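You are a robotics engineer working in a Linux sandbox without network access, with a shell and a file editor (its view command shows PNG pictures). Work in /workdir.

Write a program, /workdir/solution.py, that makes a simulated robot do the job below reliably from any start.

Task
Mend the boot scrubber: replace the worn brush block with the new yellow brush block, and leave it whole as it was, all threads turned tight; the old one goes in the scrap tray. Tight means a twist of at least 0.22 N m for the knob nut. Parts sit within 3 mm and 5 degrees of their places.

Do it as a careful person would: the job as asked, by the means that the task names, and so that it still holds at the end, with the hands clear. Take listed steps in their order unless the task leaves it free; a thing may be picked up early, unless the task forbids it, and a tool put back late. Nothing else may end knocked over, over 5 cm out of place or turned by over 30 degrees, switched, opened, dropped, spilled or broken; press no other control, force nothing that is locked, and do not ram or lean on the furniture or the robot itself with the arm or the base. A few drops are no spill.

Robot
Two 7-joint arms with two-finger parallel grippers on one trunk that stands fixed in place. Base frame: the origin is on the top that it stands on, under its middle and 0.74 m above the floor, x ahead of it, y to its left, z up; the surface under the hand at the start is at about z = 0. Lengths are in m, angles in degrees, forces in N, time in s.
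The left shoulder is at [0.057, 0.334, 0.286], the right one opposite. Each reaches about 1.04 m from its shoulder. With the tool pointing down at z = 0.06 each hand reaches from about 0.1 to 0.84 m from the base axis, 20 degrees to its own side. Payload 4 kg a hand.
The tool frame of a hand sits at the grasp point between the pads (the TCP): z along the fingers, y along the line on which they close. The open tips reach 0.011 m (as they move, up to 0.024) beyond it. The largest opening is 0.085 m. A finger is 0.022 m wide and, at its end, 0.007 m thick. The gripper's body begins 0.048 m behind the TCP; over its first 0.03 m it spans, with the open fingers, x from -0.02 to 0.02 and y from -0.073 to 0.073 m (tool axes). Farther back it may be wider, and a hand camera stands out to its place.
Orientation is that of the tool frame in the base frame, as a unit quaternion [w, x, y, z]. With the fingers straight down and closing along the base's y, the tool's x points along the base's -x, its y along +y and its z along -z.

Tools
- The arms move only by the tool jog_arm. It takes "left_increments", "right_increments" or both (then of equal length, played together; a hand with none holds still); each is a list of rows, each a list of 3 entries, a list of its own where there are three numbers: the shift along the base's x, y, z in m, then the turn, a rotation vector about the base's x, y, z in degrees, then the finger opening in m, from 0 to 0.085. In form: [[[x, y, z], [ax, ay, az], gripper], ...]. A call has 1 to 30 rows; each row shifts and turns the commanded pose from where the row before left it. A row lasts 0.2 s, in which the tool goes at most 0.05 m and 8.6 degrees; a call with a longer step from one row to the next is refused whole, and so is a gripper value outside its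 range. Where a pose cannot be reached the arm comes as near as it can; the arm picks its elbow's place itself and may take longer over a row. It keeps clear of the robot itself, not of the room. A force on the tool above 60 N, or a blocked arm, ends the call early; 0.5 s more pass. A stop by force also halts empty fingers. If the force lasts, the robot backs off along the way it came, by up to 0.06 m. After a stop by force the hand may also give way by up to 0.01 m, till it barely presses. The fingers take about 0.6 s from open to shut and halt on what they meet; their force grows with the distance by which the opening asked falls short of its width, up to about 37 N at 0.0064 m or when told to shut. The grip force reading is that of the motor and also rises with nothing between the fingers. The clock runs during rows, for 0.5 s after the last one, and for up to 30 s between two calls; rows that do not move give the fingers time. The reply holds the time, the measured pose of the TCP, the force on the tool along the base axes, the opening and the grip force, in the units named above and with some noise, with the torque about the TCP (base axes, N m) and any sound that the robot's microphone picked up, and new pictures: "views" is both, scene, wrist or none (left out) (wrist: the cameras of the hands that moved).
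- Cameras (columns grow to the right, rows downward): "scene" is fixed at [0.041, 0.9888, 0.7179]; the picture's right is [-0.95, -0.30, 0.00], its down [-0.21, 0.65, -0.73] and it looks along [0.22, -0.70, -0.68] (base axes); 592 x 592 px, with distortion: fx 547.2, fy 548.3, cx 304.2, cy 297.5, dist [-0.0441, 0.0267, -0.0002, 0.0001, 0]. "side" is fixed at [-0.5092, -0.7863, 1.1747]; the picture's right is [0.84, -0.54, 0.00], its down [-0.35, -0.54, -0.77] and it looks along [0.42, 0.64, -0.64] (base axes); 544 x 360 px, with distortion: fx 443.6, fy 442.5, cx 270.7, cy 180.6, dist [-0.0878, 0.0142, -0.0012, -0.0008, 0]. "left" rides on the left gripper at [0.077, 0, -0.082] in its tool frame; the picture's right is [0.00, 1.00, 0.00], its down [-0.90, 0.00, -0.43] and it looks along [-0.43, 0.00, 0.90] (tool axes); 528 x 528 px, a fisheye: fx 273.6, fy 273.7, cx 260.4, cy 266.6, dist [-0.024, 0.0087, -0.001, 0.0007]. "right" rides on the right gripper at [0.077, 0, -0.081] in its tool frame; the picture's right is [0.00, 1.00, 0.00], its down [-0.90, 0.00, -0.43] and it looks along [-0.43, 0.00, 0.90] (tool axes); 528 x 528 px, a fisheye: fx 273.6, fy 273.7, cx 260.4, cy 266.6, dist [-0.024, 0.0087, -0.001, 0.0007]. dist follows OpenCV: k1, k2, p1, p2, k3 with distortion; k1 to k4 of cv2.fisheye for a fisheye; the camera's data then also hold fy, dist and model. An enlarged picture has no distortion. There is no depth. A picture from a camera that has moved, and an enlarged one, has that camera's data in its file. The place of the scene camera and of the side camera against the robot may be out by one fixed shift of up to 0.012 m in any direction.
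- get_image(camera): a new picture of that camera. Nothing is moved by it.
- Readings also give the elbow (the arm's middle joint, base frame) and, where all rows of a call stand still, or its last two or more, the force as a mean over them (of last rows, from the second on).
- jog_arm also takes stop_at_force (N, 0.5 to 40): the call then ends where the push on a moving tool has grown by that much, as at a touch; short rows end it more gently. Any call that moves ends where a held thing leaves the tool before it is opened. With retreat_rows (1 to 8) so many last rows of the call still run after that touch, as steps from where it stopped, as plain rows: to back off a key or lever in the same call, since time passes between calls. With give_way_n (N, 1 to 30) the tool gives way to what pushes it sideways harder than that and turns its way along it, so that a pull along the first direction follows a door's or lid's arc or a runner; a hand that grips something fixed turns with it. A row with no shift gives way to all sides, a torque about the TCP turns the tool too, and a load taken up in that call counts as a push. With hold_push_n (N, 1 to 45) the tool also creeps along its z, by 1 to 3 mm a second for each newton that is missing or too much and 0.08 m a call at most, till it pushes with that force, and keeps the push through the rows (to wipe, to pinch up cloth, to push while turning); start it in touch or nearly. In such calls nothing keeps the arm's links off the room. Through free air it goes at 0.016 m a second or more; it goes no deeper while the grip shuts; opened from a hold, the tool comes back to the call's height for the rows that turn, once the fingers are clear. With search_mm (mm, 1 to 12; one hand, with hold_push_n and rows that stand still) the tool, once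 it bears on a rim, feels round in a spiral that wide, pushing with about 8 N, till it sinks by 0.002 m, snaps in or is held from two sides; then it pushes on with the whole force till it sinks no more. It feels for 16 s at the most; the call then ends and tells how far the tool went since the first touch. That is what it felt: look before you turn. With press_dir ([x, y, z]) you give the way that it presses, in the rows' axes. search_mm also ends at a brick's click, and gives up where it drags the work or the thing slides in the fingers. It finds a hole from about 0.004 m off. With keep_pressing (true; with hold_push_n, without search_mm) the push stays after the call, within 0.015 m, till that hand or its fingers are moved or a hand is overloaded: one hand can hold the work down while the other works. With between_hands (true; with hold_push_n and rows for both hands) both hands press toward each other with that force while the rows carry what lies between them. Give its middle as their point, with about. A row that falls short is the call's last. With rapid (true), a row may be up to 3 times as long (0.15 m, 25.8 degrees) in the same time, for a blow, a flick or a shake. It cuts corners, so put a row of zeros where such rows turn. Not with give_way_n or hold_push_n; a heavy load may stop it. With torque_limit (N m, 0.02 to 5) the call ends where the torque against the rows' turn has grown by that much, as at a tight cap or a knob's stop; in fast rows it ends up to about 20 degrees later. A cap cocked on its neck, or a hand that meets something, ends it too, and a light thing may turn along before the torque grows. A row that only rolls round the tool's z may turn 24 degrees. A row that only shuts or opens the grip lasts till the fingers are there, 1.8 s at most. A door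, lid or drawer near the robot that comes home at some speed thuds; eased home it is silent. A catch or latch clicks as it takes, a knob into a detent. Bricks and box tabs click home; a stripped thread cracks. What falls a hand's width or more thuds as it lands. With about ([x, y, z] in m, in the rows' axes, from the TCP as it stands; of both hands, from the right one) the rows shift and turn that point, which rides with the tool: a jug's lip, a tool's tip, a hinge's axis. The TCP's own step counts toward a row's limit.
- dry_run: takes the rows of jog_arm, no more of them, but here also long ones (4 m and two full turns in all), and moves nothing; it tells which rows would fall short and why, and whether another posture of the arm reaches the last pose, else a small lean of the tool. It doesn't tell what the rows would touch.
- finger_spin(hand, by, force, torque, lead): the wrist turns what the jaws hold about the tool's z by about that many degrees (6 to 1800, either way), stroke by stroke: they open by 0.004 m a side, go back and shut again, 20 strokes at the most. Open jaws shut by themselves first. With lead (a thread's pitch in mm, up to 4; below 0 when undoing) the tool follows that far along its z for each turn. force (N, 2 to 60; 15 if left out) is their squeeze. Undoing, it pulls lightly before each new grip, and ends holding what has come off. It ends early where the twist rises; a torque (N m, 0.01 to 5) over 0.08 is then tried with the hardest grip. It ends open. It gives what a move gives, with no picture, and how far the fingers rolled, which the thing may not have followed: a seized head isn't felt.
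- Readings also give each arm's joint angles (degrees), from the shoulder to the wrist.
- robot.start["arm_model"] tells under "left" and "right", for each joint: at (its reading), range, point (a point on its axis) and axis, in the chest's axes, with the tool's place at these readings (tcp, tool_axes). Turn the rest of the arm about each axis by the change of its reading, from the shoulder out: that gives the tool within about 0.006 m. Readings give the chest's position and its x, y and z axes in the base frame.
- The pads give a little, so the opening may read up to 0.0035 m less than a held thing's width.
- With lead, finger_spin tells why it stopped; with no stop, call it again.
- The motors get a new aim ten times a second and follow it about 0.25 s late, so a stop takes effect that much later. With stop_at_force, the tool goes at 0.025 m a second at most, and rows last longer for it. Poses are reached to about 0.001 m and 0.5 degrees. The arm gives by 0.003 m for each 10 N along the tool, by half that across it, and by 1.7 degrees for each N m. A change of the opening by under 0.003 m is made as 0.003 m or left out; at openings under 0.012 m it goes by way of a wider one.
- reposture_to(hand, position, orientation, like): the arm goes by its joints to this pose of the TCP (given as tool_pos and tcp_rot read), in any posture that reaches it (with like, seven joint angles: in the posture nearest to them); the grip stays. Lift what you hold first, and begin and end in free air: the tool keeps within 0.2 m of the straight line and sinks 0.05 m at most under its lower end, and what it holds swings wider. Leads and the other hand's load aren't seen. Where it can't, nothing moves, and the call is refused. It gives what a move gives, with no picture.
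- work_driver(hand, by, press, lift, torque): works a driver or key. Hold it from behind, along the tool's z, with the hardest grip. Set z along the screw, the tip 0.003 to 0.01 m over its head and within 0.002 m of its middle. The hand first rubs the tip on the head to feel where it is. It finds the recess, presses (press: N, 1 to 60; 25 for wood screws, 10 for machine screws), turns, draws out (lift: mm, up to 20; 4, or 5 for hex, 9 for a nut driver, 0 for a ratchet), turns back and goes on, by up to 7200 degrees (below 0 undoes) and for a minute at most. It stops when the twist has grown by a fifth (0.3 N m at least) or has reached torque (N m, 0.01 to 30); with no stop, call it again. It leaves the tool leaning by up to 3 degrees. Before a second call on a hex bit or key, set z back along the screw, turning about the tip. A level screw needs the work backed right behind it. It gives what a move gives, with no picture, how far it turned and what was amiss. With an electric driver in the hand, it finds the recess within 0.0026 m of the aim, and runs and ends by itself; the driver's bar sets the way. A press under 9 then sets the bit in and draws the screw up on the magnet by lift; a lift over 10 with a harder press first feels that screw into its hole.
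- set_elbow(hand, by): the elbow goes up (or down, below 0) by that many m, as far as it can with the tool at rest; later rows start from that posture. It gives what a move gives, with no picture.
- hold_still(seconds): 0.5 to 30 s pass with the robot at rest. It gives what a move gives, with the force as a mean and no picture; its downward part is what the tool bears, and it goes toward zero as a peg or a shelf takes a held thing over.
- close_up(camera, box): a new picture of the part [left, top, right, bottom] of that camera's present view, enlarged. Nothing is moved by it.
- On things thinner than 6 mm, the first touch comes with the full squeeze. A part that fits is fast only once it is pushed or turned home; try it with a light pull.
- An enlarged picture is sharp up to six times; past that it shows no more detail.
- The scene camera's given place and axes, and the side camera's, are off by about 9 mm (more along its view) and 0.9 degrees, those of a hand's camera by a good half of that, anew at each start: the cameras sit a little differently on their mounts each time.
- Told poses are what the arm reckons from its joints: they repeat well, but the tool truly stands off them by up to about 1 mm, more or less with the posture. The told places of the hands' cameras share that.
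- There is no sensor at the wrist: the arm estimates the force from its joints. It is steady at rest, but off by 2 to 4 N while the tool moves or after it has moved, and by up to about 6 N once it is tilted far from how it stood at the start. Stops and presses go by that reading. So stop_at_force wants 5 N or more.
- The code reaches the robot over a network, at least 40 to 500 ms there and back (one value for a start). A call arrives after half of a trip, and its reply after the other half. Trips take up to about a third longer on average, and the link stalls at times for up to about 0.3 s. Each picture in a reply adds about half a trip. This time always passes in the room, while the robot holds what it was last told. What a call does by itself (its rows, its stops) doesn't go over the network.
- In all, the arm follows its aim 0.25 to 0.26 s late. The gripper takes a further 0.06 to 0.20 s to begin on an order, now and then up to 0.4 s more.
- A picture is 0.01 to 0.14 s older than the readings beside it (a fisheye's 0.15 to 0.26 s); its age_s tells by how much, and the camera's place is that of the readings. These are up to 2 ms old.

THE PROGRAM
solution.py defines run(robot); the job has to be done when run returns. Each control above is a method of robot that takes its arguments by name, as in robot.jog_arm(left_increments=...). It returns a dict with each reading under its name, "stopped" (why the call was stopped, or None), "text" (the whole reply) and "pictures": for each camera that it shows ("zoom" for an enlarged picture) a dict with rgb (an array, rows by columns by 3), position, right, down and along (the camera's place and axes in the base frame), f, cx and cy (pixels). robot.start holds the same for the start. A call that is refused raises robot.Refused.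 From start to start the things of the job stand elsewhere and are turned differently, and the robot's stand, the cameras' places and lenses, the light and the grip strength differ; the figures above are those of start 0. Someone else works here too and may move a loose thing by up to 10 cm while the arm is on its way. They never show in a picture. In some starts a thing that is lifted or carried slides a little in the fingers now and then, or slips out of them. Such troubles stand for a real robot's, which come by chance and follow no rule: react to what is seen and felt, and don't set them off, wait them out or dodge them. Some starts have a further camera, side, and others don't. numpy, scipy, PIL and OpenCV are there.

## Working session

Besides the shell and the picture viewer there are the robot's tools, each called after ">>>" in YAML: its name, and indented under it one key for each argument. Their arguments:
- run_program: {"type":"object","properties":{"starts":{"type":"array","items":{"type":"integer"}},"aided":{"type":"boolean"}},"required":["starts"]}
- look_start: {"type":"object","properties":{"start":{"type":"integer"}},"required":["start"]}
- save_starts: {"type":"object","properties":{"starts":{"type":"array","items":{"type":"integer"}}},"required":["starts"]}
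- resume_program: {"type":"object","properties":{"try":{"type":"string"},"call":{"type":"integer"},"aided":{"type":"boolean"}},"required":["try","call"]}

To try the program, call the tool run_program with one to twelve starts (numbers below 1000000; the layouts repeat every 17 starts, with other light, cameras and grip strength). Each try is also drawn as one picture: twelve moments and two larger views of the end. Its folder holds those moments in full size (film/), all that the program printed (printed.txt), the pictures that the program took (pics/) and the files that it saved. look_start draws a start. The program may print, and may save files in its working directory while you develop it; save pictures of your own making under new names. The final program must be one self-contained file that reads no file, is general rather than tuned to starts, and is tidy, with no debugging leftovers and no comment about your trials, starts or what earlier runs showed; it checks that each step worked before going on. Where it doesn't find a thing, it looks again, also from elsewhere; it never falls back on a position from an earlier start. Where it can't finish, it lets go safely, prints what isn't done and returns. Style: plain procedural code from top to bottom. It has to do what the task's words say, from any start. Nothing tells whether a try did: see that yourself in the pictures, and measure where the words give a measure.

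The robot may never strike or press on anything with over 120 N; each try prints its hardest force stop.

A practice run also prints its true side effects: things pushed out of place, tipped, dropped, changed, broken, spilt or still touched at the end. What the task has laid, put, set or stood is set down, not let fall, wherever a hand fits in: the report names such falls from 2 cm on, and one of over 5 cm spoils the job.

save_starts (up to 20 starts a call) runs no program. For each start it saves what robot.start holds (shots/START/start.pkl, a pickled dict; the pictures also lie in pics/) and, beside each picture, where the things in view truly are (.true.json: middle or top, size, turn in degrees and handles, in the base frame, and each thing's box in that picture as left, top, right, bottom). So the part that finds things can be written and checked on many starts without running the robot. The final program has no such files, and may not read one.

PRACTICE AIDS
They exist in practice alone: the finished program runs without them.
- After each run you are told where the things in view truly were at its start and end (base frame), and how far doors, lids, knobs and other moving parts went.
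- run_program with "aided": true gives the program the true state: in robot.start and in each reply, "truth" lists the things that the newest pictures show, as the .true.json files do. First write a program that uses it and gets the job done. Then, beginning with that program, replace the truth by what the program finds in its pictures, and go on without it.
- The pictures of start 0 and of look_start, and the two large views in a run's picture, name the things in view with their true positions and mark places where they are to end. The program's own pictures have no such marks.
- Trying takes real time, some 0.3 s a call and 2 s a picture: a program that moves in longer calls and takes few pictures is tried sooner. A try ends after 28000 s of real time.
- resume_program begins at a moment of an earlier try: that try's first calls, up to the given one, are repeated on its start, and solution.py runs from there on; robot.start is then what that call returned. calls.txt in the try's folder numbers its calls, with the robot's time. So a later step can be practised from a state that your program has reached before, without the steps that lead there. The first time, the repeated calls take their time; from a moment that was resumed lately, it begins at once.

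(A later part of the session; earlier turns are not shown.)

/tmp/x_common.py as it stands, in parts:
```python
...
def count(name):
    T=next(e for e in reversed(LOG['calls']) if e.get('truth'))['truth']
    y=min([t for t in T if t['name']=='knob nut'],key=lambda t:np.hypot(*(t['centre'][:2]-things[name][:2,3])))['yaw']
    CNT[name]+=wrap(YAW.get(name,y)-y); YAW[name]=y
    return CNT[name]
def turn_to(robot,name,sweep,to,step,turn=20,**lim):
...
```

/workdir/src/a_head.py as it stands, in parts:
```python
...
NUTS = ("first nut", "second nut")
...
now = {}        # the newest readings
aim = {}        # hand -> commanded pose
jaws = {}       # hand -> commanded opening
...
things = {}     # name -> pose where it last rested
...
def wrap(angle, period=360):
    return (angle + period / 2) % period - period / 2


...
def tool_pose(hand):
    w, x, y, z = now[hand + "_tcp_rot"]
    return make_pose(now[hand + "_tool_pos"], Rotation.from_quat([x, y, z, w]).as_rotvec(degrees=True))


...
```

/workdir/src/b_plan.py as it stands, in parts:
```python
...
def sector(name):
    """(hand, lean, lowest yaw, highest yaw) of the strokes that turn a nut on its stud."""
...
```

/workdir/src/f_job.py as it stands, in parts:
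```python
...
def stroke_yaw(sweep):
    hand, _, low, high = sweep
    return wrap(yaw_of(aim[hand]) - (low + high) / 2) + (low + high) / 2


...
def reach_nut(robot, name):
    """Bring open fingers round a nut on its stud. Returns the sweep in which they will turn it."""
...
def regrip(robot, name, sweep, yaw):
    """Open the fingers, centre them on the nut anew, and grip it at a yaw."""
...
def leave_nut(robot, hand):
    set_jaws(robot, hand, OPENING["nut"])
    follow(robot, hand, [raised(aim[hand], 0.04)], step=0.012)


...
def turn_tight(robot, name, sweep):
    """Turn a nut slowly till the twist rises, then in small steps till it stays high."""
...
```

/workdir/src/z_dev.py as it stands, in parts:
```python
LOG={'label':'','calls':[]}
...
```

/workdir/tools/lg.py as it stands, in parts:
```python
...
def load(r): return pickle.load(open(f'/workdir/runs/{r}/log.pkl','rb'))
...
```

```bash
cd /workdir && cat src/d_see.py && cat src/z_dev.py && cat tools/mk.sh tools/res.py /tmp/x_common.py; ls runs | tail -40
```

```text
# ---------------------------------------------------------------- what the things look like

# Convex solids, each with its own colour and the one round it (None: any other).
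# A solid without a colour only hides what lies behind it.
TUFTS = np.vstack([box((-0.067, 0.067), (-0.019, 0.019), (0.018,)), box((-0.068, 0.068), (-0.0205, 0.0205), (0.043,))])
WOOD = box((-0.09, 0.09), (-0.025, 0.025), (0, 0.018))
FIN = np.vstack([box((-0.073, 0.073), (-0.005, 0.005), (0, 0.02)), box((-0.0585, 0.0585), (-0.005, 0.005), (0.046,))])
MODEL = {
    "fingers": [("dark", None, np.vstack([box((-0.0104, 0.0088), (side * 0.0425, side * 0.0485), (0.0093,)),
                                          box((-0.0106, 0), (side * 0.0425,), (-0.028,))])) for side in (-1, 1)],
    "base": [("green", "bench", box((-0.15, 0.15), (-0.085, 0.085), (0, 0.007)))],
    "tray": [("tin", "bench", box((-0.12, 0.12), (-0.07, 0.07), (0, 0.035)))],
    "nut": [("red", None, drum(0.0163, (0.018, 0.032))), ("brass", None, drum(0.0105, (0, 0.018)))],
    "frame": [(None, None, FIN)]
    + [("grey", None, box((end * 0.073, end * 0.089), (-0.066, 0.066), (0, 0.004))) for end in (-1, 1)]
    + [("grey", None, box((end * 0.089, end * 0.138), (-0.016, 0.016), (0, 0.004))) for end in (-1, 1)],
    "new block": [("tufts", None, TUFTS)],
    "worn block": [("brown", "ground", WOOD)],
    "block": [(None, None, TUFTS * [1.03, 1.1, 1]), ("wood", "cool", WOOD)],
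}
KEPT = flat(0, -SEAT_Y, SEAT_Z)     # the block that stays, in the frame of the scrubber's base
MODEL["open base"] = moved(MODEL["block"], KEPT) + MODEL["base"]

# A loose nut may stand, stand on its head or lie on its side: its poses, from the point under its knob.
NUT_RESTS = [flat(), make_pose((0, 0, 0.032), (0, 180, 0))] + [
    flat(yaw=yaw) @ make_pose((-0.024, 0, 0.0133), (0, 81, 0)) for yaw in range(0, 360, 30)]

# How far a fit may shift and turn a thing along and about its own axes; 0 holds one fixed.
FIXED = (0, 0, 0, 0, 0, 0)
LYING = (0.04, 0.04, 0.001, 0, 0, 20)
PERCHED = (0, 0, 0.03, 3, 3, 0)
TIPPED = (0, 0, 0, 20, 20, 0)
SLIDING = (0.01, 0.004, 0.004, 0, 5, 1)

# The share of an outline that has to meet an edge, for a thing at rest and for one in the fingers.
AT_REST = {"base": 0.3, "tray": 0.3, "block": 0.25, "frame": 0.35, "nut": 0.35}
IN_HAND = {"block": 0.6, "frame": 0.55, "nut": 0.43}


# ---------------------------------------------------------------- pictures

def told_camera(picture):
    return np.vstack([np.transpose([picture[key] for key in ("right", "down", "along", "position")]), [0, 0, 0, 1]])


def make_view(hand, picture):
    return {"hand": hand, "tool": told_camera(picture) @ inverse(told_mount[hand]), "rgb": np.float32(picture["rgb"]),
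            "focal": np.array([picture["f"], picture["fy"]]), "middle": np.array([picture["cx"], picture["cy"]]),
            "dist": np.array(picture["dist"]), "blind": finger_solids(now[hand + "_grip_width"])}


def look(robot, hand):
    return make_view(hand, robot.get_image(camera=hand)["pictures"][hand])


def with_blind(view, solids):
    """A copy of a view in which other solids, given in the tool's frame, hide parts of the picture."""
    return {"blind": solids, **{key: view[key] for key in ("hand", "tool", "rgb", "focal", "middle", "dist")}}


def camera_pose(view):
    return view["tool"] @ mount[view["hand"]]


def project(view, points, camera=None):
    """The pixels at which points show in a fisheye picture."""
    local = apply(inverse(camera_pose(view) if camera is None else camera), points)
    radius = np.hypot(local[..., 0], local[..., 1]) + 1e-12
    angle = np.minimum(np.arctan2(radius, local[..., 2]), 1.5)
    bent = angle * (1 + sum(k * angle ** (2 * power) for power, k in enumerate(view["dist"], 1)))
    return local[..., :2] * (bent / radius)[..., None] * view["focal"] + view["middle"]


def sample(image, pixels):
    """The values of an image at a grid of pixels; 0 outside it."""
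    return cv2.remap(np.float32(image), np.float32(pixels), None, cv2.INTER_LINEAR)


def finger_solids(opening):
    """Solids in the tool's frame that cover the fingers and their links."""
    half, tips, solids = opening / 2, finger_tips(opening), []
    for side in (-1, 1):
        pad = box((-0.013, 0.013), (side * (half - 0.001), side * (half + 0.010)), (tips - 0.04, tips + 0.001))
        link = box((-0.02, 0.02), (side * (half + 0.003), side * (half + 0.034)), (tips - 0.06, tips - 0.045))
        root = box((-0.022, 0.022), (side * half, side * 0.073), (-0.08, -0.055))
        solids += [np.vstack([pad, link]), np.vstack([link, root])]
    return solids


def clear_of_hand(view):
    """Which pixels lie in the fisheye's circle and are not hidden by the gripper."""
    hidden = np.ones(view["rgb"].shape[:2], np.uint8)
    cv2.circle(hidden, np.int32(view["middle"]).tolist(), int(1.04 * view["focal"][0]), 0, -1)
    hidden[int(view["middle"][1] + 0.53 * view["focal"][1]):] = 1
    for solid in view["blind"]:
        cv2.fillConvexPoly(hidden, cv2.convexHull(np.int32(project(view, apply(view["tool"], solid)))), 1)
    return hidden == 0


def chroma(view):
    """Red and blue against green, and green itself, as logarithms."""
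    levels = np.log(cv2.GaussianBlur(view["rgb"], (0, 0), 1.0) + 4)
    return levels[..., 0] - levels[..., 1], levels[..., 2] - levels[..., 1], levels[..., 1]


def learn_bench_colour(view):
    """All colours are judged against the commonest one on the bench between the two arms."""
    pixels = project(view, grid(np.arange(-0.1, 0.26, 0.003), np.arange(-0.26, 0.26, 0.003)))
    seen = sample(clear_of_hand(view), pixels) > 0.9
    tones = np.stack([sample(layer, pixels)[seen] for layer in chroma(view)], -1)
    centre = max(tones[::50], key=lambda tone: (np.abs(tones - tone) < [0.015, 0.02, 0.25]).all(1).sum())
    bench_colour[view["hand"]] = np.median(tones[(np.abs(tones - centre) < [0.03, 0.04, 0.3]).all(1)], 0)


def colour(view, name):
    """The mask of the pixels that have a colour."""
    if name not in view:
        red, blue, light = (layer - bench for layer, bench in zip(chroma(view), bench_colour[view["hand"]]))
        green, clear = -red - 0.7 * blue, clear_of_hand(view)
        masks = {"bench": (np.abs(red) < 0.045) & (np.abs(blue) < 0.06) & (light > -0.9),
                 "green": (green > 0.06) & (red < -0.12) & (blue > -0.15) & (light < 0),
                 "red": (red > 0.28) & (blue > -0.15) & (light > -2.6),
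                 "yellow": (blue < -0.35) & (red > -0.03) & (red < 0.27) & (light > -1.7),
                 "wood": (np.abs(red - 0.03) < 0.09) & (np.abs(blue + 0.1) < 0.18) & (light > -1.5),
                 "grey": (blue > 0.1) & (blue < 0.42) & (np.abs(green) < 0.06) & (light > -1.3),
                 "brass": (blue < -0.22) & (red > -0.03) & (red < 0.4) & (light > -2.4),
                 "brown": (red > -0.06) & (red < 0.28) & (blue > -0.3) & (blue < 0.13) & (light < -0.35),
                 "cool": red < -0.09, "dark": light < -0.45, "clear": True}
        masks["ground"] = cv2.medianBlur(np.uint8(masks["bench"] | masks["cool"]), 5) > 0
        masks["tin"] = cv2.medianBlur(np.uint8(masks["grey"]), 5) > 0
        dull = (blue < -0.2) & (red > -0.06) & (red < 0.27) & (light < -0.3) & (light > -1.7)
        tufts = ndimage.binary_propagation(cv2.medianBlur(np.uint8(masks["yellow"]), 3), mask=dull)
        masks["tufts"] = cv2.morphologyEx(np.uint8(tufts), cv2.MORPH_CLOSE,
                                          cv2.getStructuringElement(cv2.MORPH_ELLIPSE, (17, 17))) > 0
        view.update({key: mask & clear for key, mask in masks.items()})
    return view[name]


def from_above(views, name, points):
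    """For a grid of points, the share of the pictures in which each has a colour; steep looks count most."""
    total, weights = 0, 0
    for view in views:
        pixels, ray = project(view, points), camera_pose(view)[:3, 3] - points
        steepness = (ray[..., 2] / np.linalg.norm(ray, axis=-1)) ** 4
        total += steepness * sample(colour(view, name), pixels)
        weights += steepness * sample(colour(view, "clear"), pixels)
    return total / (weights + 1e-3)


# ---------------------------------------------------------------- fitting outlines

def outline(view, pose, solid):
    """Points on the silhouette of a convex solid: in its own frame, as pixels, and the outward normals there."""
    rays = apply(pose, solid) - camera_pose(view)[:3, 3]
    ring = solid[cv2.convexHull(np.float32(rays[:, :2] / np.minimum(rays[:, 2:], -0.001)), returnPoints=False).ravel()]
    sides = np.roll(ring, -1, 0) - ring
    lengths = np.linalg.norm(sides, axis=1)
    marks = np.arange(0, lengths.sum() - 1e-6, 0.007 * np.linalg.norm(rays, axis=1).mean())
    on = np.searchsorted(np.cumsum(lengths), marks)
    tangents = sides[on] / lengths[on, None]
    points = ring[on] + tangents * (marks - (np.cumsum(lengths) - lengths)[on])[:, None]
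    pixels = project(view, apply(pose, points))
    along = project(view, apply(pose, points + 1e-4 * tangents)) - pixels
    return points, pixels, along[:, ::-1] * [-1, 1] / (np.linalg.norm(along, axis=1, keepdims=True) + 1e-12)


def highest_first(model, pose):
    return sorted(model, key=lambda part: -apply(pose, part[2])[:, 2].mean())


def edges(view, pose, model, reach):
    """The picture's edges near a model's outline: model points, edge pixels, normals; and all normals in sight."""
    found, uncovered = [], np.uint8(colour(view, "clear"))
    steps = np.arange(-reach - 2.5, reach + 2.6, 0.5)
    for inside, outside, solid in highest_first(model, pose):
        points, pixels, normals = outline(view, pose, solid)
        lines = pixels[:, None] + steps[:, None] * normals[:, None]
        clear = sample(uncovered, lines) > 0.5
        cv2.fillPoly(uncovered, [np.int32(pixels)], 0)
        if inside is None:
            continue
        within = sample(colour(view, inside), lines) > 0.5
        beyond = clear & (sample(colour(view, outside), lines) > 0.5 if outside else ~within)
        if inside in ("tufts", "tin"):  # Bristles and a thin rim have no single sharp edge.
            shades = sample(cv2.GaussianBlur(100.0 * colour(view, inside), (0, 0), 1.5), lines)[..., None]
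        else:
            shades = sample(view["rgb"], lines)
        slope = np.linalg.norm(shades[:, 4:] - shades[:, :-4], axis=2)
        before, peak, after = slope[:, 2:-4], slope[:, 3:-3], slope[:, 4:-2]
        merit = peak * (within[:, :-10] & beyond[:, 10:] & (peak >= before) & (peak > after))
        best = np.arange(len(points)), (merit * (1 - 0.5 * np.abs(steps[5:-5]) / reach)).argmax(1)
        good = merit[best] > 6
        bend = np.minimum(before - 2 * peak + after, -1e-6)
        shift = steps[5:-5][best[1]] + 0.25 * ((before - after) / bend)[best]
        found.append((points[good], (pixels + shift[:, None] * normals)[good], normals[good],
                      normals[clear[:, len(steps) // 2 + 5]]))
    return [np.vstack(part) for part in zip(*found)]


def softened(errors, scale):
    return np.sign(errors) * scale * np.sqrt(np.log1p((errors / scale) ** 2))


def fit(model, pose, views, freedom, mount_freedom=FIXED, reaches=(12, 8, 4, 2)):
    """Move a model till its outline lies on the pictures' edges.

    With mount_freedom the camera's mount is corrected as well. Returns the pose and the share of the
    outline in sight that met an edge, for the direction in which that share is least.
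    """
    spread, values = np.array([*freedom, *mount_freedom], float), np.zeros(12)
    hand, free = views[0]["hand"], spread > 0
    first_pose, first_mount = pose, mount[hand]

    def unpack(scaled):
        values[free] = scaled * spread[free]
        return first_pose @ make_pose(values[:3], values[3:6]), make_pose(values[6:9], values[9:]) @ first_mount

    def misses(scaled):
        thing, camera = unpack(scaled)
        return np.concatenate([
            ((project(view, apply(thing, points), view["tool"] @ camera if view["hand"] == hand else None) - pixels)
             * normals).sum(1) for view, (points, pixels, normals, _) in zip(views, matches)])

    scaled = np.zeros(free.sum())
    for reach in reaches:
        matches = [edges(view, pose, model, reach) for view in views]
        pull = 0.15 * np.sqrt(sum(len(match[0]) for match in matches) + 1)
        scaled = least_squares(lambda x: np.concatenate([softened(misses(x), reach / 4), pull * x]), scaled,
                               max_nfev=15).x
        pose, mount[hand] = unpack(scaled)
    met = np.vstack([match[2] for match in matches])[np.abs(misses(scaled)) < 1.5]
    in_sight = np.vstack([match[3] for match in matches])
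    return pose, np.linalg.eigvals(inverse(in_sight.T @ in_sight + 2 * np.eye(2)) @ met.T @ met).real.min()


def explained(model, pose, view):
    """How many more pixels inside a model's silhouette have the right colour than a wrong one."""
    drawn = np.zeros(view["rgb"].shape[:2], np.uint8)
    parts = list(enumerate(highest_first(model, pose), 1))
    for number, (_, _, solid) in reversed(parts):
        cv2.fillPoly(drawn, [np.int32(16 * outline(view, pose, solid)[1])], number, shift=4)
    right = sum(colour(view, inside)[drawn == number].sum() for number, (inside, _, _) in parts)
    return 2 * right - colour(view, "clear")[drawn > 0].sum()


LOG={'label':'','calls':[]}
_run=run
#FAULTS
BASES=[[0.254, 0.218], [0.361, 0.063], [0.292, 0.323], [0.259, 0.257], [0.308, -0.101], [0.452, 0.074], [0.188, 0.032], [0.192, -0.09], [0.184, -0.064], [0.368, 0.143], [0.214, -0.097], [0.256, 0.32], [0.431, 0.115], [0.403, 0.169], [0.211, 0.129], [0.236, 0.276], [0.231, -0.023]]
N1,N2,FR,WB,NB='first nut','second nut','frame','worn block','new block'
FAULTS={1:{(N1,False):(1,0.001),(N2,True):(1,0)},
 4:{(N2,False):(1,0.003),(WB,False):(1,0.004)},
 5:{'probe':(N1,N2)},
 6:{(N1,False):(1,-0.002),(N2,'tip'):2},
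 12:{'probe':(N2,N1)},
 16:{(N2,False):(1,-0.003),(FR,True):(12,0),(NB,'bias'):(-0.003,0.003)},
 14:{(N1,False):(1,0.0),(FR,False):(1,0.001),(N2,'tip'):1}}
ARMED={}
def _faulty(robot,f,n,k):
    h=next((h for h in held if h+'_increments' in k),None)
    if 'rows' in ARMED and h:
        rows=k[h+'_increments']
        if len(rows)>=ARMED['rows']:
            m=ARMED.pop('rows'); off=ARMED.pop('off',0)
            f(**{h+'_increments':rows[:m]+[[[off,off/2,0],[0,0,0],0.0]]*3})
            print('DROP',held[h][0])
            f(**{h+'_increments':[[[0,0,0],[0,0,0],0.07]]})
            f(**{h+'_increments':[[[0,0,0.03],[0,0,0],0.07]]})
            r=dict(f(**{h+'_increments':[[[0,0,0],[0,0,0],0.0]]})); r['stopped']='dropped'
            return r
        ARMED['rows']-=len(rows)
    return f(**k)
def _inject(robot):
    b=[t for t in robot.start.get('truth') or [] if t['name']=='clamp frame']
    if not b or 'BASES' not in globals(): return
    lay=int(np.argmin([np.hypot(*(np.array(p)-b[0]['centre'][:2])) for p in BASES])); F=FAULTS.get(lay,{}); count={}
    print('layout',lay,F)
    _lift,_steer,_aside=lift,steer,set_aside
    def lift_(robot,hand,name):
        _lift(robot,hand,name); key=(name,'new block' in fitted)
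        if key in F: ARMED['rows'],ARMED['off']=F.pop(key)
    def steer_(robot,hand,place):
        _steer(robot,hand,place); key=(held[hand][0],'bias')
        if key in F: print('BIAS'); follow(robot,hand,[flat(*F.pop(key))@aim[hand]],step=0.002)
    def aside_(robot,hand,for_both=False):
        name=held[hand][0]; n=F.pop((name,'tip'),0)
        if not n: return _aside(robot,hand,for_both)
        held[hand]=(name,grip_on('nut',0,0)); _aside(robot,hand)
        for lean in (-41,120)[:n]:
            gs=[grip_on('nut',y,s*lean) for y in range(0,360,30) for s in (1,-1)]
            g=min(gs,key=lambda g:column_strain(hand,things[name]@g,0.08))
            reach_round(robot,hand,name,g); shut_on(robot,hand,name); _lift(robot,hand,name)
            held[hand]=(name,grip_on('nut',0,-41*np.sign(arm_state(hand,aim[hand])[5]))); _aside(robot,hand); print('TIPPED',round(tilt_of(things[name])))
    def probe(robot,name):
        sweep=hand,_,low,high=reach_nut(robot,name); regrip(robot,name,sweep,(low+high)/2); o=[]
        for _ in range(22):
            swing(robot,name,sweep,stroke_yaw(sweep)+2)
            y=min([t for t in LOG['calls'][-1]['truth'] if t['name']=='knob nut'],key=lambda t:np.hypot(*(t['centre'][:2]-aim[hand][:2,3])))['yaw']
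            o.append('%d:%.2f'%(y,now[hand+'_torque'][2]))
        print('PROBE',name,*o); leave_nut(robot,hand)
    if 'probe' in F:
        P=[('probe',probe,n) for n in F['probe']]; JOB[:0]=P; JOB.extend(P)
    globals().update(lift=lift_,steer=steer_,set_aside=aside_)
class _Spy:
    def __init__(s,r): s.r=r; s.start=r.start; s.Refused=r.Refused
    def __getattr__(s,n):
        f=getattr(s.r,n)
        def g(**k):
            import traceback
            r=_faulty(s.r,f,n,k)
            e={a:b for a,b in r.items() if a not in('pictures','text')}
            e['stack']=[x.name for x in traceback.extract_stack()[:-1] if x.name!='w'][-7:]
            e['call']=n; e['label']=e['stack'][-2]+' '+LOG['label']; e['args']={a:(b if 'incr' not in a else len(b)) for a,b in k.items()}
            e['extra']=[l for l in r['text'].split('\n') if not l.startswith(('left_','right_','chest','time_s','left joints','right joints'))]
            if r.get('pictures'):
                e['now']={a:b for a,b in now.items() if a.startswith(('left_','right_','time_s'))}
                e['things']=dict(things); e['held']=dict(held); e['aim']=dict(aim); e['fitted']=set(fitted)
                e['mount']=dict(mount); e['told_mount']=dict(told_mount); e['bench_colour']=dict(bench_colour)
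                e['pics']={c:{a:(b if a!='rgb' else cv2.imencode('.png',b)[1].tobytes()) for a,b in p.items()} for c,p in r['pictures'].items()}
            else: e['aim']=dict(aim)
            LOG['calls'].append(e)
            return {a:b for a,b in r.items() if a!='truth'}
        return g
def _trace(name,show):
    f=globals()[name]
    def w(*a,**k):
        n=[x for x in a if isinstance(x,str) and x in KIND]
        if n and name in('reach_round',): LOG['label']=n[0]
        r=f(*a,**k)
        s=show(r,*a)
        if s: print('#%d %.0fs %s %s'%(len(LOG['calls'])-1,now['time_s'],name,s))
        return r
    globals()[name]=w
def run(robot):
    import pickle,io,contextlib,traceback
    out=io.StringIO(); Q=[]
    _trace('fit',lambda r,*a:Q.append(round(float(r[1]),2)))
    def tr(r,n,*a):
        q=max(Q[-(15 if n in NUTS and n not in fitted else len(models_of(n))):]); LOG['calls'][-1].setdefault('q',[]).append((n,q))
        return '%s %s %s'%(n,r,q)+(' z%d t%d'%(things[n][2,3]*1000,tilt_of(things[n])) if r else '') if not r or q<0.45 and n!='base' or tilt_of(things[n])>20 else ''
    _trace('track',tr)
    _trace('search',lambda r,n,*a:'%s %s'%(n,r))
    _trace('sinks_in',lambda r,rb,h,z:'%s %.1f'%(r,1000*(load_pose(h)[2,3]-z)))
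    _trace('see_load',lambda r,v:'%s q%s grip %s pitch %.1f'%(r,Q[-1],(held[v['hand']][1][:3,3]*1000).round(1),tilt_of(v['tool']@inverse(held[v['hand']][1]))))
    _trace('touch_down',lambda r,*a:'%.1f'%(r*1000))
    _trace('comes_off',lambda r,*a:str(r))
    _trace('turn_tight',lambda r,rb,n,s:n)
    _trace('reach_round',lambda r,rb,h,n,g:'%s %s %s'%(n,h,arm_state(h,aim[h])[[1,3,5]].round(2).tolist()))
    try:
        with contextlib.redirect_stdout(out): _inject(robot); _run(_Spy(robot))
    except Exception:
        out.write(traceback.format_exc())
        raise
    finally:
        pickle.dump(LOG['calls'],open('log.pkl','wb')); open('out.txt','w').write(out.getvalue()); pickle.dump(room,open('room.pkl','wb'))
        print(out.getvalue().strip().split('\n')[-1][:150])
cd /workdir/src; cat [a-w]_*.py $([ "$1" = final ] || echo z_dev.py) | python3 -c "import sys;print(sys.stdin.read().rstrip())" > ../solution.py; cd ..; python3 -m pyflakes solution.py 2>/dev/null | head; python3 -c "import solution"; wc -l solution.py
# res.py run call script.py : build a solution.py that restores the state at that call and runs test(robot)
import sys,base64,zlib,glob; sys.path.insert(0,'/workdir/tools')
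from lg import *
run,i,script=sys.argv[1],int(sys.argv[2]),sys.argv[3]
L=load(run); e=next(f for f in L[i+1:] if 'pics' in f) if any('pics' in f for f in L[i+1:]) else [f for f in L if 'pics' in f][-1]
room=pickle.load(open(f'/workdir/runs/{run}/room.pkl','rb')); st={n:e[n] for n in('things','held','fitted','mount','told_mount','bench_colour')}; st['aim']=L[i]['aim']
st['room']={k:np.float16(v) if v.dtype==float else v for k,v in room.items()}
lay=int(run.split('start')[1])%17; s=pickle.load(open(f'/workdir/shots/{lay}/start.pkl','rb'))
st['shoulder']={h:np.array([*s['arm_model'][h]['point'][0][:2],0])+s['chest position'] for h in('left','right')}
src=''.join(open(f).read() for f in sorted(glob.glob('/workdir/src/[a-w]_*.py')))+open(script).read()+'''
def run(robot):
    import pickle,zlib,base64
    for k,v in pickle.loads(zlib.decompress(base64.b64decode(%r))).items(): globals()[k].update(v)
    now.update(robot.start)
    if 'left_grip_force' not in now: now.update(robot.hold_still(seconds=0.5))
    for h in HANDS: jaws[h]=0 if now[h+'_grip_force']>20 else min(WIDE,now[h+'_grip_width'])
    test(robot)
'''%base64.b64encode(zlib.compress(pickle.dumps(st)))+open('/workdir/src/z_dev.py').read().replace('_inject(robot); ','').replace("print(out.getvalue().strip().split('\\n')[-1][:150])","print('\\n'.join(l for l in out.getvalue().split('\\n') if l[:1]!='#'))")
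open('/workdir/solution.py','w').write(src)
CNT={'first nut':1854,'second nut':1854}; YAW={}
def count(name):
    T=next(e for e in reversed(LOG['calls']) if e.get('truth'))['truth']
    y=min([t for t in T if t['name']=='knob nut'],key=lambda t:np.hypot(*(t['centre'][:2]-things[name][:2,3])))['yaw']
    CNT[name]+=wrap(YAW.get(name,y)-y); YAW[name]=y
    return CNT[name]
def turn_to(robot,name,sweep,to,step,turn=20,**lim):
    hand,_,low,high=sweep; o=[]; s=np.sign(to-count(name))
    for _ in range(int(abs(to-count(name))/step)+3):
        d=min(step,s*(to-count(name)))
        if d<1: break
        if jaws[hand]!=0 or not low<=stroke_yaw(sweep)-s*d<=high: regrip(robot,name,sweep,high if s>0 else low)
        swing(robot,name,sweep,stroke_yaw(sweep)-s*d,turn=turn,**lim)
        o.append('%d:%.2f'%(count(name)-2000,now[hand+'_torque'][2]))
    print(name,*[x.replace('0.','.') for x in o])
007_start30
007_start32
008_start34
008_start35
008_start36
008_start37
008_start38
008_start39
008_start41
008_start42
008_start45
008_start47
008_start48
008_start49
009_start23
009_start26
009_start29
009_start33
009_start35
009_start38
009_start39
009_start42
009_start45
009_start47
009_start48
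009_start49
010_start51
010_start52
010_start53
010_start54
010_start55
010_start56
010_start57
010_start58
010_start61
010_start63
010_start65
010_start67
011_start61
012_start61
```

```bash
cd /workdir && cat tools/tq2.py; echo; cat tools/tq3.py; echo; cat tools/lg.py; python3 tools/tq2.py 010_start61 | cut -c1-900; ls runs/010_start61; python3 - <<'E'
import sys; sys.path.insert(0,'tools')
from lg import *
L=load('010_start61')
e=[e for e in L if e.get('truth')][-3]
for t in e['truth']: print(t)
E
```

```text
# total true turn of each nut since it was put on, with torque readings, for all of turn_tight
import sys; sys.path.insert(0,'/workdir/tools')
from lg import *
from scipy.spatial.transform import Rotation as R
def hy(e,h):
    q=e[h+'_tcp_rot']; m=R.from_quat(q[1:]+q[:1]).as_matrix(); return np.degrees(np.arctan2(m[0,1],-m[1,1]))
for r in sys.argv[1:]:
    L=load(r); out=''; last=None; Y={}; T={}
    for k,e in enumerate(L):
        st=e['stack']
        if e['call']=='jog_arm' and 'swing' in st and 'unscrew' not in st and 'probe' not in st:
            h=hand_of(e); n=e['label'].split(' ',1)[1]; ns=[t for t in e.get('truth',[]) if t['name']=='knob nut']
            y=min(ns,key=lambda t:np.linalg.norm(np.array(t['centre'][:2])-e[h+'_tool_pos'][:2]))['yaw']
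            T[n]=T.get(n,0)+((Y.get(n,y)-y+100)%360-100); Y[n]=y
            if 'run_down' in st: continue
            if n!=last: out+='\n  '+n[:3]+' '; last=n
            tq=('%.2f'%e[h+'_torque'][2]).replace('0.','.')
            if e[h+'_grip_width']<0.04: out+=' %s%d:%s'%('S' if e['stopped'] else '',T[n]-2000,tq)
            else: out+=' (%s)'%tq
    print(r,out)

# true height of each nut (from the rounded truth over many strokes): at the start, at first tightening, at the end
import sys,glob; sys.path.insert(0,'/workdir/tools')
from lg import *
for r in sorted(sum([glob.glob('/workdir/runs/%s*'%a) for a in sys.argv[1:]],[])):
    r=r.split('/')[-1]; L=load(r); Y={}; T={}; Z={}; M={}; hard={}
    for k,e in enumerate(L):
        st=e['stack']
        if e['call']=='jog_arm' and 'swing' in st and not('probe' in st and k>200):
            h=hand_of(e); n=(e['label'].split(' ')[1][:3],'off' if 'unscrew' in st or 'probe' in st else 'on'); ns=[t for t in e.get('truth',[]) if t['name']=='knob nut']
            t=min(ns,key=lambda t:np.linalg.norm(np.array(t['centre'][:2])-e[h+'_tool_pos'][:2])); y=t['yaw']; s=1 if n[1]=='on' else -1
            T[n]=T.get(n,0)+s*((s*(Y.get(n,y)-y)+100)%360-100); Y[n]=y; M[n]=max(M.get(n,0),T[n])
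            if 300<T[n] or -1800<T[n]<=0 and s<0: Z.setdefault(n,[]).append(t['centre'][2]*1000+T[n]*1.25/360)
    o=[]
    for n in sorted(Z):
        lo,hi=max(Z[n])-.5,min(Z[n])+.5; d=T[n]*1.25/360*(n[1]=='on')
        o.append('%s %.2f..%.2f'%(n[0] if n[1]=='off' else '->',lo-d,hi-d)+(' n=%d max%d |'%(T[n],M[n]) if n[1]=='on' else ''))
    print(r[-2:],*o)

import pickle,sys,numpy as np,cv2
def load(r): return pickle.load(open(f'/workdir/runs/{r}/log.pkl','rb'))
def rgb(p): return cv2.imdecode(np.frombuffer(p['rgb'],np.uint8),cv2.IMREAD_UNCHANGED)
def hand_of(e):
    a=e['args']
    for h in('left','right'):
        if h+'_increments' in a or a.get('hand')==h or a.get('camera')==h: return h
    return 'left'
if __name__=='__main__':
    L=load(sys.argv[1]); t0,t1=map(float,sys.argv[2:4]); names=sys.argv[4:]
    for i,e in enumerate(L):
        if t0<=e.get('time_s',-1)<=t1:
            h=hand_of(e); n=e if h+'_tool_pos' in e else e['now']
            a={k.replace('_increments','').replace('stop_at_force','saf').replace('torque_limit','tl'):v for k,v in e['args'].items()}
            print(i,e['time_s'],e['stack'][-1] if e['stack'][-1]!='follow' else e['stack'][-2],a,n[h+'_tool_pos'],n[h+'_contact_force'],n[h+'_torque'][2],n[h+'_grip_width'],(e.get('stopped') or '')[:40],
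              [(t.get('centre',t.get('top')),t['yaw'],t['tilt']) for t in e.get('truth',[]) if any(x in t['name'] for x in names)])
010_start61 
  fir  (-.03) 0:.00 64:-.06 67:.11 (.00) 213:.07 S250:-.31 253:.23 255:.31 258:.33 260:.37 263:.42 264:.40 264:.30 265:.28 265:.18 (.01) S265:.02 267:.42 270:.62 272:.64 (.03) 203:-.01
  sec  (-.29) 3:-.08 67:-.16 70:-.13 (-.18) S148:.22 151:.19 154:-.01 157:.08 160:.15 162:.12 162:.57 162:.54 162:.39 162:.40 162:.36 162:.19 162:.24 (-.15) S161:-.25 162:.66 162:.71 162:.56
  fir  (.11) S212:-.20 214:.36 217:.15 220:.21 222:.36 225:.22 228:.56 230:.15 233:.52 236:.78 238:.57
  sec  (-.06) S160:-.13 162:.05 162:.60 162:.45 162:.37 162:.38 162:.30 162:.30 162:.21 162:.26 162:.59 162:.53 162:.70
calls.txt
film
film.png
log.pkl
out.txt
pics
printed.txt
room.pkl
solution.py
{'name': 'scrubber base', 'centre': [0.215, -0.097, 0.021], 'size': [0.3, 0.17, 0.041], 'yaw': -83.0, 'tilt': 0, 'foot_top_z': [0.0, 0.041]}
{'name': 'yellow brush block', 'centre': [0.253, -0.092, 0.029], 'size': [0.18, 0.05, 0.044], 'yaw': -83.0, 'tilt': 0, 'foot_top_z': [0.007, 0.051]}
{'name': 'yellow brush block', 'centre': [0.176, -0.101, 0.029], 'size': [0.18, 0.05, 0.044], 'yaw': -83.0, 'tilt': 0, 'foot_top_z': [0.007, 0.051]}
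{'name': 'clamp frame', 'centre': [0.214, -0.097, 0.048], 'size': [0.276, 0.132, 0.046], 'yaw': -83.0, 'tilt': 0, 'foot_top_z': [0.025, 0.071]}
{'name': 'knob nut', 'centre': [0.2, 0.025, 0.045], 'size': [0.033, 0.033, 0.032], 'yaw': -176.0, 'tilt': 0, 'foot_top_z': [0.029, 0.061]}
{'name': 'knob nut', 'centre': [0.23, -0.218, 0.045], 'size': [0.033, 0.033, 0.032], 'yaw': 19.0, 'tilt': 0, 'foot_top_z': [0.029, 0.061]}
{'name': 'worn brush block', 'centre': [0.261, 0.299, 0.026], 'size': [0.18, 0.05, 0.044], 'yaw': -89.0, 'tilt': 0, 'foot_top_z': [0.004, 0.048]}
{'name': 'scrap tray', 'top': [0.26, 0.295, 0.004], 'size': [0.234, 0.134], 'yaw': -90.0}
{'name': 'repair log book', 'centre': [0.32, -0.635, 0.009], 'size': [0.15, 0.21, 0.018], 'yaw': -93.0, 'tilt': 0, 'foot_top_z': [0.0, 0.018]}
```

```bash
cd /workdir && cat runs/010_start61/printed.txt | cut -c1-400 | tail -20; python3 tools/tq3.py 010; python3 tools/tq2.py 010_start63 010_start56 010_start58| cut -c1-600; grep PROBE runs/010_start56/out.txt runs/010_start63/out.txt | cut -c1-330
```

```text
The scrubber is mended.
51 fir 44.85..45.03 -> 44.65..44.65 n=2238 max2280 | sec 44.85..45.04 -> 44.83..44.91 n=2162 max2162 |
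52 fir 44.85..45.04 -> 44.64..44.60 n=2238 max2282 | sec 44.85..45.04 -> 44.84..44.91 n=2162 max2162 |
53 fir 44.85..45.04 -> 44.68..44.70 n=2223 max2275 | sec 44.84..45.03 -> 44.84..44.92 n=2161 max2161 |
54 fir 44.86..45.04 -> 44.62..44.68 n=2228 max2264 | sec 44.85..45.04 -> 44.61..44.69 n=2226 max2226 |
55 fir 44.77..44.87 -> 44.68..44.67 n=2231 max2282 | sec 44.85..45.04 -> 44.82..44.91 n=2161 max2161 |
56 fir 44.72..44.91 -> 44.67..44.69 n=2224 max2274 | sec 44.70..44.89 -> 44.83..44.91 n=2161 max2161 |
57 fir 44.85..45.04 sec 44.85..45.04
58 fir 44.85..45.04 -> 44.62..44.65 n=2238 max2273 | sec 44.78..44.91 -> 44.86..45.01 n=2161 max2161 |
61 fir 44.85..45.04 -> 44.62..44.64 n=2238 max2273 | sec 44.84..45.03 -> 44.84..44.92 n=2162 max2162 |
63 fir 44.72..44.91 -> 44.70..44.74 n=2213 max2272 | sec 44.68..44.88 -> 44.58..44.66 n=2234 max2234 |
65 fir 44.86..45.05 -> 44.65..44.65 n=2238 max2286 | sec 44.82..45.07 -> 44.74..44.96 n=2161 max2161 |
67 fir 44.85..45.04 sec 44.85..45.04
010_start63 
  fir  (.15) 3:.10 67:-.03 70:.10 (.15) 216:.05 S250:-.07 252:.40 255:.40 258:.47 261:.55 264:.46 267:.52 270:.57 272:.77 (.11) 211:.05
  sec  (-.21) 1:-.14 64:-.22 67:-.09 (-.15) S185:-.05 188:.00 190:-.19 193:-.34 195:-.03 197:.07 199:.12 200:.02 201:.19 203:.18 206:.10 208:.00 210:.06 (-.21) S210:-.71 211:.14 214:.35 216:.31 219:.24 221:.27 224:.35 226:.31 229:.47 231:.66 234:.60
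  fir  (.01) S208:-.12 208:.46 208:.38 208:.54 210:.65 213:.76
  sec  (.13) S234:-.31 234:.61 234:.52 234:.62
010_start56 
  fir  (.07) 1:.04 65:.01 68:.15 (.04) 214:.05 S255:.06 257:.47 260:.52 263:.55 266:.36 269:.61 271:.48 274:.60 214:-.03
  sec  (.18) 1:.16 64:.06 67:.06 (.10) S159:.27 161:.74 161:.90 161:.87
  fir  (-.06) S216:-.20 217:.21 220:.29 223:.81 224:.65
  sec  (.02) S159:-.03 161:.31 161:.44 161:.55 161:.60 161:.79
010_start58 
  fir  (.01) 4:.02 65:.00 (.04) 214:.28 S265:-.11 267:.48 268:.40 269:.35 (.19) S266:-.16 267:.25 268:.47 270:.67 273:.60 (.09) 204:-.20
  sec  (-.11) S-111:.16 -109:.09 -106:.10 -103:.09 -100:.07 -97:.09 -94:.00 -91:.04 -88:.09 -85:.05 -82:.09 -79:.18 -76:.10 (.09) 70:.00 89:.04 92:-.05 (.15) S159:.07 161:.59 161:1.16
  fir  (.00) S211:-.19 213:.31 215:.33 218:.38 220:.45 223:.37 225:.16 228:.36 231:.20 233:.52 235:.68 238:.47
  sec  (.06) S160:-.06 161:.64 161:.93 161:.87
runs/010_start56/out.txt:PROBE first nut 177:-0.03 179:0.27 -179:0.04 -178:-0.05 -175:0.21 -174:0.28 -172:0.38 -170:0.12 -168:0.10 -166:0.24 -164:0.07 -162:0.20 -160:0.05 -159:0.04 -157:0.27 -155:0.05 -153:0.02 -151:0.15 -149:0.17 -148:0.19 -146:0.14 -144:0.01
runs/010_start56/out.txt:PROBE second nut 177:0.16 179:0.22 -179:0.19 -177:-0.01 -174:0.19 -172:-0.03 -170:0.18 -168:0.05 -166:0.05 -164:-0.01 -162:0.05 -160:0.04 -158:-0.04 -156:0.00 -154:0.04 -152:0.06 -150:0.17 -148:0.09 -146:0.01 -144:-0.03 -142:0.05 -140:0.09
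runs/010_start56/out.txt:PROBE first nut -173:-0.16 -171:-0.34 -170:-0.18 -168:-0.34 -166:-0.46 -164:-0.02 -162:0.02 -160:-0.34 -158:-0.29 -156:-0.11 -155:0.04 -152:-0.04 -151:-0.16 -149:-0.24 -147:0.01 -145:-0.21 -143:-0.01 -141:-0.01 -139:-0.11 -137:-0.10 -135:-0.14 -133:-0.19
runs/010_start56/out.txt:PROBE second nut -23:0.12 -21:0.13 -19:0.23 -17:0.13 -16:0.12 -14:0.15 -12:-0.15 -10:0.04 -8:-0.01 -7:-0.03 -5:-0.04 -3:0.22 -1:0.06 1:-0.03 3:0.03 5:0.08 7:0.17 9:0.08 11:0.07 13:0.12 15:0.11 17:-0.02
runs/010_start63/out.txt:PROBE second nut 122:-0.03 124:0.10 126:-0.04 127:0.15 129:0.05 131:0.01 133:-0.04 134:-0.05 136:0.03 138:-0.18 140:-0.19 141:-0.03 143:0.02 145:0.09 147:0.02 149:0.04 151:0.05 153:-0.05 155:-0.06 157:0.06 159:-0.05 161:-0.01
runs/010_start63/out.txt:PROBE first nut 122:0.21 124:0.05 126:0.10 128:0.27 130:0.16 131:0.13 133:0.07 135:0.02 136:0.07 138:0.02 140:0.23 141:-0.03 143:0.17 144:0.03 146:-0.04 148:0.19 150:-0.08 152:0.09 154:0.03 156:0.00 157:-0.10 160:0.03
runs/010_start63/out.txt:PROBE second nut 132:-0.47 132:-0.70 132:-0.73 133:-0.02 133:-0.49 133:-0.37 133:-0.51 133:-0.71 133:-0.54 133:-0.67 135:-0.93 136:-0.72 138:-0.68 140:-0.85 142:-0.97 144:-0.63 146:-0.80 147:-0.61 149:-0.59 151:-0.62 154:-0.47 155:-0.46
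runs/010_start63/out.txt:PROBE first nut 84:-0.07 86:-0.18 88:-0.31 90:-0.33 92:-0.22 94:-0.18 96:-0.20 98:-0.15 100:-0.13 102:0.08 104:-0.02 106:-0.04 108:0.14 110:-0.10 112:-0.23 114:-0.10 116:-0.10 118:-0.19 120:0.25 122:0.04 124:0.00 126:0.18
```

```bash
cd /workdir && for r in 011 012; do sed -n '/^def test/,/^def run/p' runs/${r}_start61/solution.py | cut -c1-220; cat runs/${r}_start61/printed.txt | cut -c1-900; done; python3 - <<'E'
import sys,glob,collections; sys.path.insert(0,'tools')
from lg import *
import re
C=collections.Counter()
for r in ['010_start61','010_start63','010_start54','011_start61','012_start61']:
  for e in load(r):
    for l in e['extra']: C[re.sub(r'[-\d.]+','#',l)[:170]]+=1
for k,v in C.most_common(30): print(v,k)
E
```

```text
def test(robot):
    A,B=NUTS
    robot.hold_still(seconds=0.5)
    s=sector(A); turn_to(robot,A,s,2148,150); turn_to(robot,A,s,2180,3); turn_to(robot,A,s,2050,140); leave_nut(robot,s[0])
    s=reach_nut(robot,B); turn_to(robot,B,s,2148,150); turn_to(robot,B,s,2180,3); leave_nut(robot,s[0])
    s=reach_nut(robot,A); turn_to(robot,A,s,2148,150); turn_to(robot,A,s,2180,3)
    regrip(robot,A,s,(s[2]+s[3])/2)
    r=robot.finger_spin(hand=s[0],by=200,force=30,torque=0.4,lead=1.25); now.update(r)
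    print([l for l in r['text'].split('\n') if not l.startswith(('left_','right_','chest'))],count(A),[k for k in r if not k.startswith(('left','right'))])

def run(robot):
first nut 4:-.05 149:.00
first nut 152:-.03 155:.04 158:.05 161:.11 163:.00 167:.04 169:.14 173:.06 175:.18 178:.09 180:.11
first nut 50:.00
second nut 4:-.07 148:-.21
second nut 151:-.31 154:-.09 157:-.13 160:.08 163:.03 166:-.05 169:-.03 172:.00 175:.01 178:.05 180:.09
first nut 149:.28
first nut 152:.07 155:.08 158:.11 161:.20 164:.01 167:-.06 171:-.05 173:-.03 176:.01 179:-.16 181:.17
['time_s: 960.4', 'fingers rolled: 31.0', 'strokes: 2', 'stopped: the twist at the wrist rose to the torque asked for'] 2228.0 ['stopped', 'text', 'time_s', 'chest position', 'chest axes', 'fingers rolled', 'strokes', 'pictures']

def test(robot):
    A,B=NUTS; CNT.update({A:2160,B:2160})
    robot.hold_still(seconds=0.5)
    def do(n,*seq):
        s=reach_nut(robot,n)
        for to,step in seq: turn_to(robot,n,s,2000+to,step)
        leave_nut(robot,s[0])
    do(A,(172,3),(60,110),(151,100),(175,3),(60,120))
    do(B,(172,3),(60,115),(151,100),(175,3),(60,120))
    do(A,(151,100),(175,3),(260,6))
    do(B,(100,100),(175,4))
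    do(A,(130,140),(175,4))

def run(robot):
first nut 162:.03 165:-.16 168:.08 170:-.06 173:-.07
first nut 62:-.08 60:-.29
first nut 152:.03
first nut 154:-.17 157:-.03 160:-.04 163:.04 166:.10 169:.15 172:.11 175:.22
first nut 60:-.10
second nut 163:-.08 166:-.15 169:-.26 171:-.21 173:-.17
second nut 60:.00
second nut 152:-.16
second nut 154:-.19 157:-.17 160:-.01 163:-.12 166:.06 169:.14 172:.07 175:.05
second nut 60:-.18
first nut 151:.11
first nut 154:.13 157:.00 160:.04 163:.05 166:.02 169:.06 172:.11 175:.08
first nut 181:.29 187:.30 193:.08 199:.23 205:.31 211:.30 217:.21 223:.38 228:.41 234:.41 239:.30 244:.39 245:.36 245:.27 245:.23 250:.88 255:.96
second nut 100:.06
second nut 104:.11 108:-.13 112:.27 116:.26 120:.12 124:.16 127:-.04 132:-.08 136:-.13 139:.16 143:-.14 147:.17 151:.14 155:-.27 158:.18 162:.26 166:-.17 170:.07 174:.17 175:.47
first nut 255:-.77 254:-.65 253:-.74
first nut 253:-.72 253:-.54 252:-.48 252:-.10 252:-.24 252:-.61 252:-.97 252:-.98 251:-.63 251:-.72 251:-.35 251:-.45 251:-.34 251:-.52 250:-.74 250:-.71 250:-.53 250:-.40 249:-.47 249:-.42 249:-.37 249:-.73

390 taken
28 stopped in row # (left hand): the force on the tool changed by as much as was asked; the commanded pose now lies on the row's line, as far along as the tool got
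20 stopped in row # (right hand): the force on the tool changed by as much as was asked; the commanded pose now lies on the row's line, as far along as the tool got
8 stopped in row # (right hand): the torque grew by the amount asked; the commanded pose is now the measured one
8 stopped in row # (left hand): the torque grew by the amount asked; the commanded pose is now the measured one
1 fingers rolled: #
1 strokes: #
1 stopped: the twist at the wrist rose to the torque asked for
```

```bash
cd /workdir && cat /tmp/x_common.py > /tmp/x3.py && cat >> /tmp/x3.py <<'E'
def test(robot):
    A,B=NUTS
    robot.hold_still(seconds=0.5)
    _sw=swing
    def sw(robot,name,*a,**k):
        r=_sw(robot,name,*a,**k); count(name); return r
    globals()['swing']=sw
    first=[1]
    def do(n,*seq):
        s=sector(n) if first and first.pop() else reach_nut(robot,n); count(n); o=[]
        for to in seq:
            if to=='T': turn_tight(robot,n,s)
            elif to=='F':
                regrip(robot,n,s,(s[2]+s[3])/2); r=robot.finger_spin(hand=s[0],by=170,force=30,torque=0.5,lead=1.25); now.update(r); aim[s[0]]=tool_pose(s[0]); jaws[s[0]]=0.046; o+=[r['fingers rolled'],r['stopped']]
            else:
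                import io,contextlib
                with contextlib.redirect_stdout(io.StringIO()): turn_to(robot,n,s,2000+to,140)
            o.append('%s>%d'%(to,count(n)-2000))
        print(n[:3],*o); leave_nut(robot,s[0])
    do(A,205); do(B,'T',-100)
    do(A,'T'); do(B,'T',-100)
    do(A,205); do(B,'T','F'); do(A,100); do(B,'T',100)
    do(A,'T'); do(B,'T')
E
python3 tools/res.py 010_start61 426 /tmp/x3.py
```

```text
(no output)
```

>>> resume_program:
  try: "010_start61"
  call: 427
  aided: true

```text
start 61: the program ran to its end; ended at 1332 s after 271 calls; force stops 0; side effects: none; picture: runs/013_start61/film.png
truly, at the start (base frame, m): scrubber base middle [0.214, -0.097, 0.021], turned -83.0 degrees; yellow brush block middle [0.253, -0.092, 0.029], turned -83.0 degrees; yellow brush block middle [0.264, -0.368, 0.022], turned 149.0 degrees; clamp frame middle [0.214, -0.097, 0.048], turned -83.0 degrees; knob nut middle [0.199, 0.024, 0.045], turned -83.0 degrees; knob nut middle [0.229, -0.218, 0.045], turned -83.0 degrees; worn brush block middle [0.176, -0.101, 0.029], turned -83.0 degrees; scrap tray top [0.26, 0.295, 0.004], turned -90.0 degrees; leaflet middle [0.575, 0.023, 0.133], turned -72.0 degrees; scrap tray middle [0.26, 0.295, 0.018], turned -90.0 degrees
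truly, at the end (base frame, m): scrubber base middle [0.215, -0.097, 0.021], turned -83.0 degrees; yellow brush block middle [0.253, -0.092, 0.029], turned -83.0 degrees; yellow brush block middle [0.176, -0.101, 0.029], turned -83.0 degrees; clamp frame middle [0.215, -0.097, 0.048], turned -83.0 degrees; knob nut middle [0.2, 0.024, 0.045], turned -150.0 degrees; knob nut middle [0.23, -0.218, 0.045], turned -79.0 degrees; worn brush block middle [0.261, 0.299, 0.026], turned -89.0 degrees; scrap tray top [0.26, 0.295, 0.004], turned -90.0 degrees; repair log book middle [0.32, -0.635, 0.009], turned -93.0 degrees; leaflet middle [0.575, 0.023, 0.133], turned -72.0 degrees
fir 205>206
sec T>-134 -100>-127
fir T>218
sec T>-127 -100>-126
fir 205>205
sec T>-125 1.0 the twist at the wrist rose to the torque asked for F>-125
fir 100>100
sec T>-112 100>-104
fir T>212
sec T>-103
```

```bash
cd /workdir && cat > /tmp/x_c2.py <<'E'
CNT={'first nut':1854,'second nut':1854}; YAW={}; FIRST=[1]
def count(name,exp=0):
    T=next(e for e in reversed(LOG['calls']) if e.get('truth'))['truth']
    y=min([t for t in T if t['name']=='knob nut'],key=lambda t:np.hypot(*(t['centre'][:2]-things[name][:2,3])))['yaw']
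    CNT[name]+=exp+wrap(YAW.get(name,y)-y-exp); YAW[name]=y
    return CNT[name]
_sw=swing
def swing(robot,name,sweep,*a,**k):
    y=stroke_yaw(sweep); r=_sw(robot,name,sweep,*a,**k); count(name,(y-stroke_yaw(sweep))*(jaws[sweep[0]]==0)); return r
def turn_to(robot,name,sweep,to):
    hand,_,low,high=sweep; s=np.sign(to-count(name))
    for _ in range(int(abs(to-count(name))/140)+3):
        d=min(140,s*(to-count(name)))
        if d<1: break
        if jaws[hand]!=0 or not low<=stroke_yaw(sweep)-s*d<=high: regrip(robot,name,sweep,high if s>0 else low)
        swing(robot,name,sweep,stroke_yaw(sweep)-s*d,turn=8)
def do(robot,n,*seq):
    s=sector(n) if FIRST and FIRST.pop() else reach_nut(robot,n); count(n); o=[]
    for to in seq:
        if to=='T': turn_tight(robot,n,s)
        elif to=='F':
            regrip(robot,n,s,(s[2]+s[3])/2); r=robot.finger_spin(hand=s[0],by=170,force=30,torque=0.5,lead=1.25); now.update(r); aim[s[0]]=tool_pose(s[0]); jaws[s[0]]=0.046; o+=[r['fingers rolled'],r['stopped']]
        else: turn_to(robot,n,s,2000+to)
        o.append('%s>%d'%(to,count(n)-2000))
    print(n[:3],*o); leave_nut(robot,s[0])
E
cat /tmp/x_c2.py > /tmp/x3.py; cat >> /tmp/x3.py <<'E'
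def test(robot):
    A,B=NUTS
    robot.hold_still(seconds=0.5)
    do(robot,A,'T',205); do(robot,B,'T','F',60,'T')
    do(robot,A,100); do(robot,B,'T',-146)
    do(robot,A,'T'); do(robot,B,'T',100)
    do(robot,A,100,'T'); do(robot,B,'T')
E
python3 tools/res.py 010_start61 426 /tmp/x3.py
```

```text
(no output)
```

>>> resume_program:
  try: "010_start61"
  call: 427
  aided: true

```text
start 61: the program ran to its end; ended at 1395 s after 330 calls; force stops 0; side effects: none; picture: runs/014_start61/film.png
truly, at the start (base frame, m): scrubber base middle [0.214, -0.097, 0.021], turned -83.0 degrees; yellow brush block middle [0.253, -0.092, 0.029], turned -83.0 degrees; yellow brush block middle [0.264, -0.368, 0.022], turned 149.0 degrees; clamp frame middle [0.214, -0.097, 0.048], turned -83.0 degrees; knob nut middle [0.199, 0.024, 0.045], turned -83.0 degrees; knob nut middle [0.229, -0.218, 0.045], turned -83.0 degrees; worn brush block middle [0.176, -0.101, 0.029], turned -83.0 degrees; scrap tray top [0.26, 0.295, 0.004], turned -90.0 degrees; leaflet middle [0.575, 0.023, 0.133], turned -72.0 degrees; scrap tray middle [0.26, 0.295, 0.018], turned -90.0 degrees
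truly, at the end (base frame, m): scrubber base middle [0.215, -0.097, 0.021], turned -83.0 degrees; yellow brush block middle [0.253, -0.092, 0.029], turned -83.0 degrees; yellow brush block middle [0.176, -0.102, 0.029], turned -83.0 degrees; clamp frame middle [0.214, -0.097, 0.048], turned -83.0 degrees; knob nut middle [0.2, 0.024, 0.045], turned 146.0 degrees; knob nut middle [0.23, -0.218, 0.045], turned 19.0 degrees; worn brush block middle [0.261, 0.299, 0.026], turned -89.0 degrees; scrap tray top [0.26, 0.295, 0.004], turned -90.0 degrees; repair log book middle [0.32, -0.635, 0.009], turned -93.0 degrees; leaflet middle [0.575, 0.023, 0.133], turned -72.0 degrees
fir T>282 205>205
sec T>159 2.0 the twist at the wrist rose to the torque asked for F>156 60>60 T>159
fir 100>100
sec T>159 -146>-146
fir T>281
sec T>159 100>100
fir 100>276 T>276
sec T>159
```

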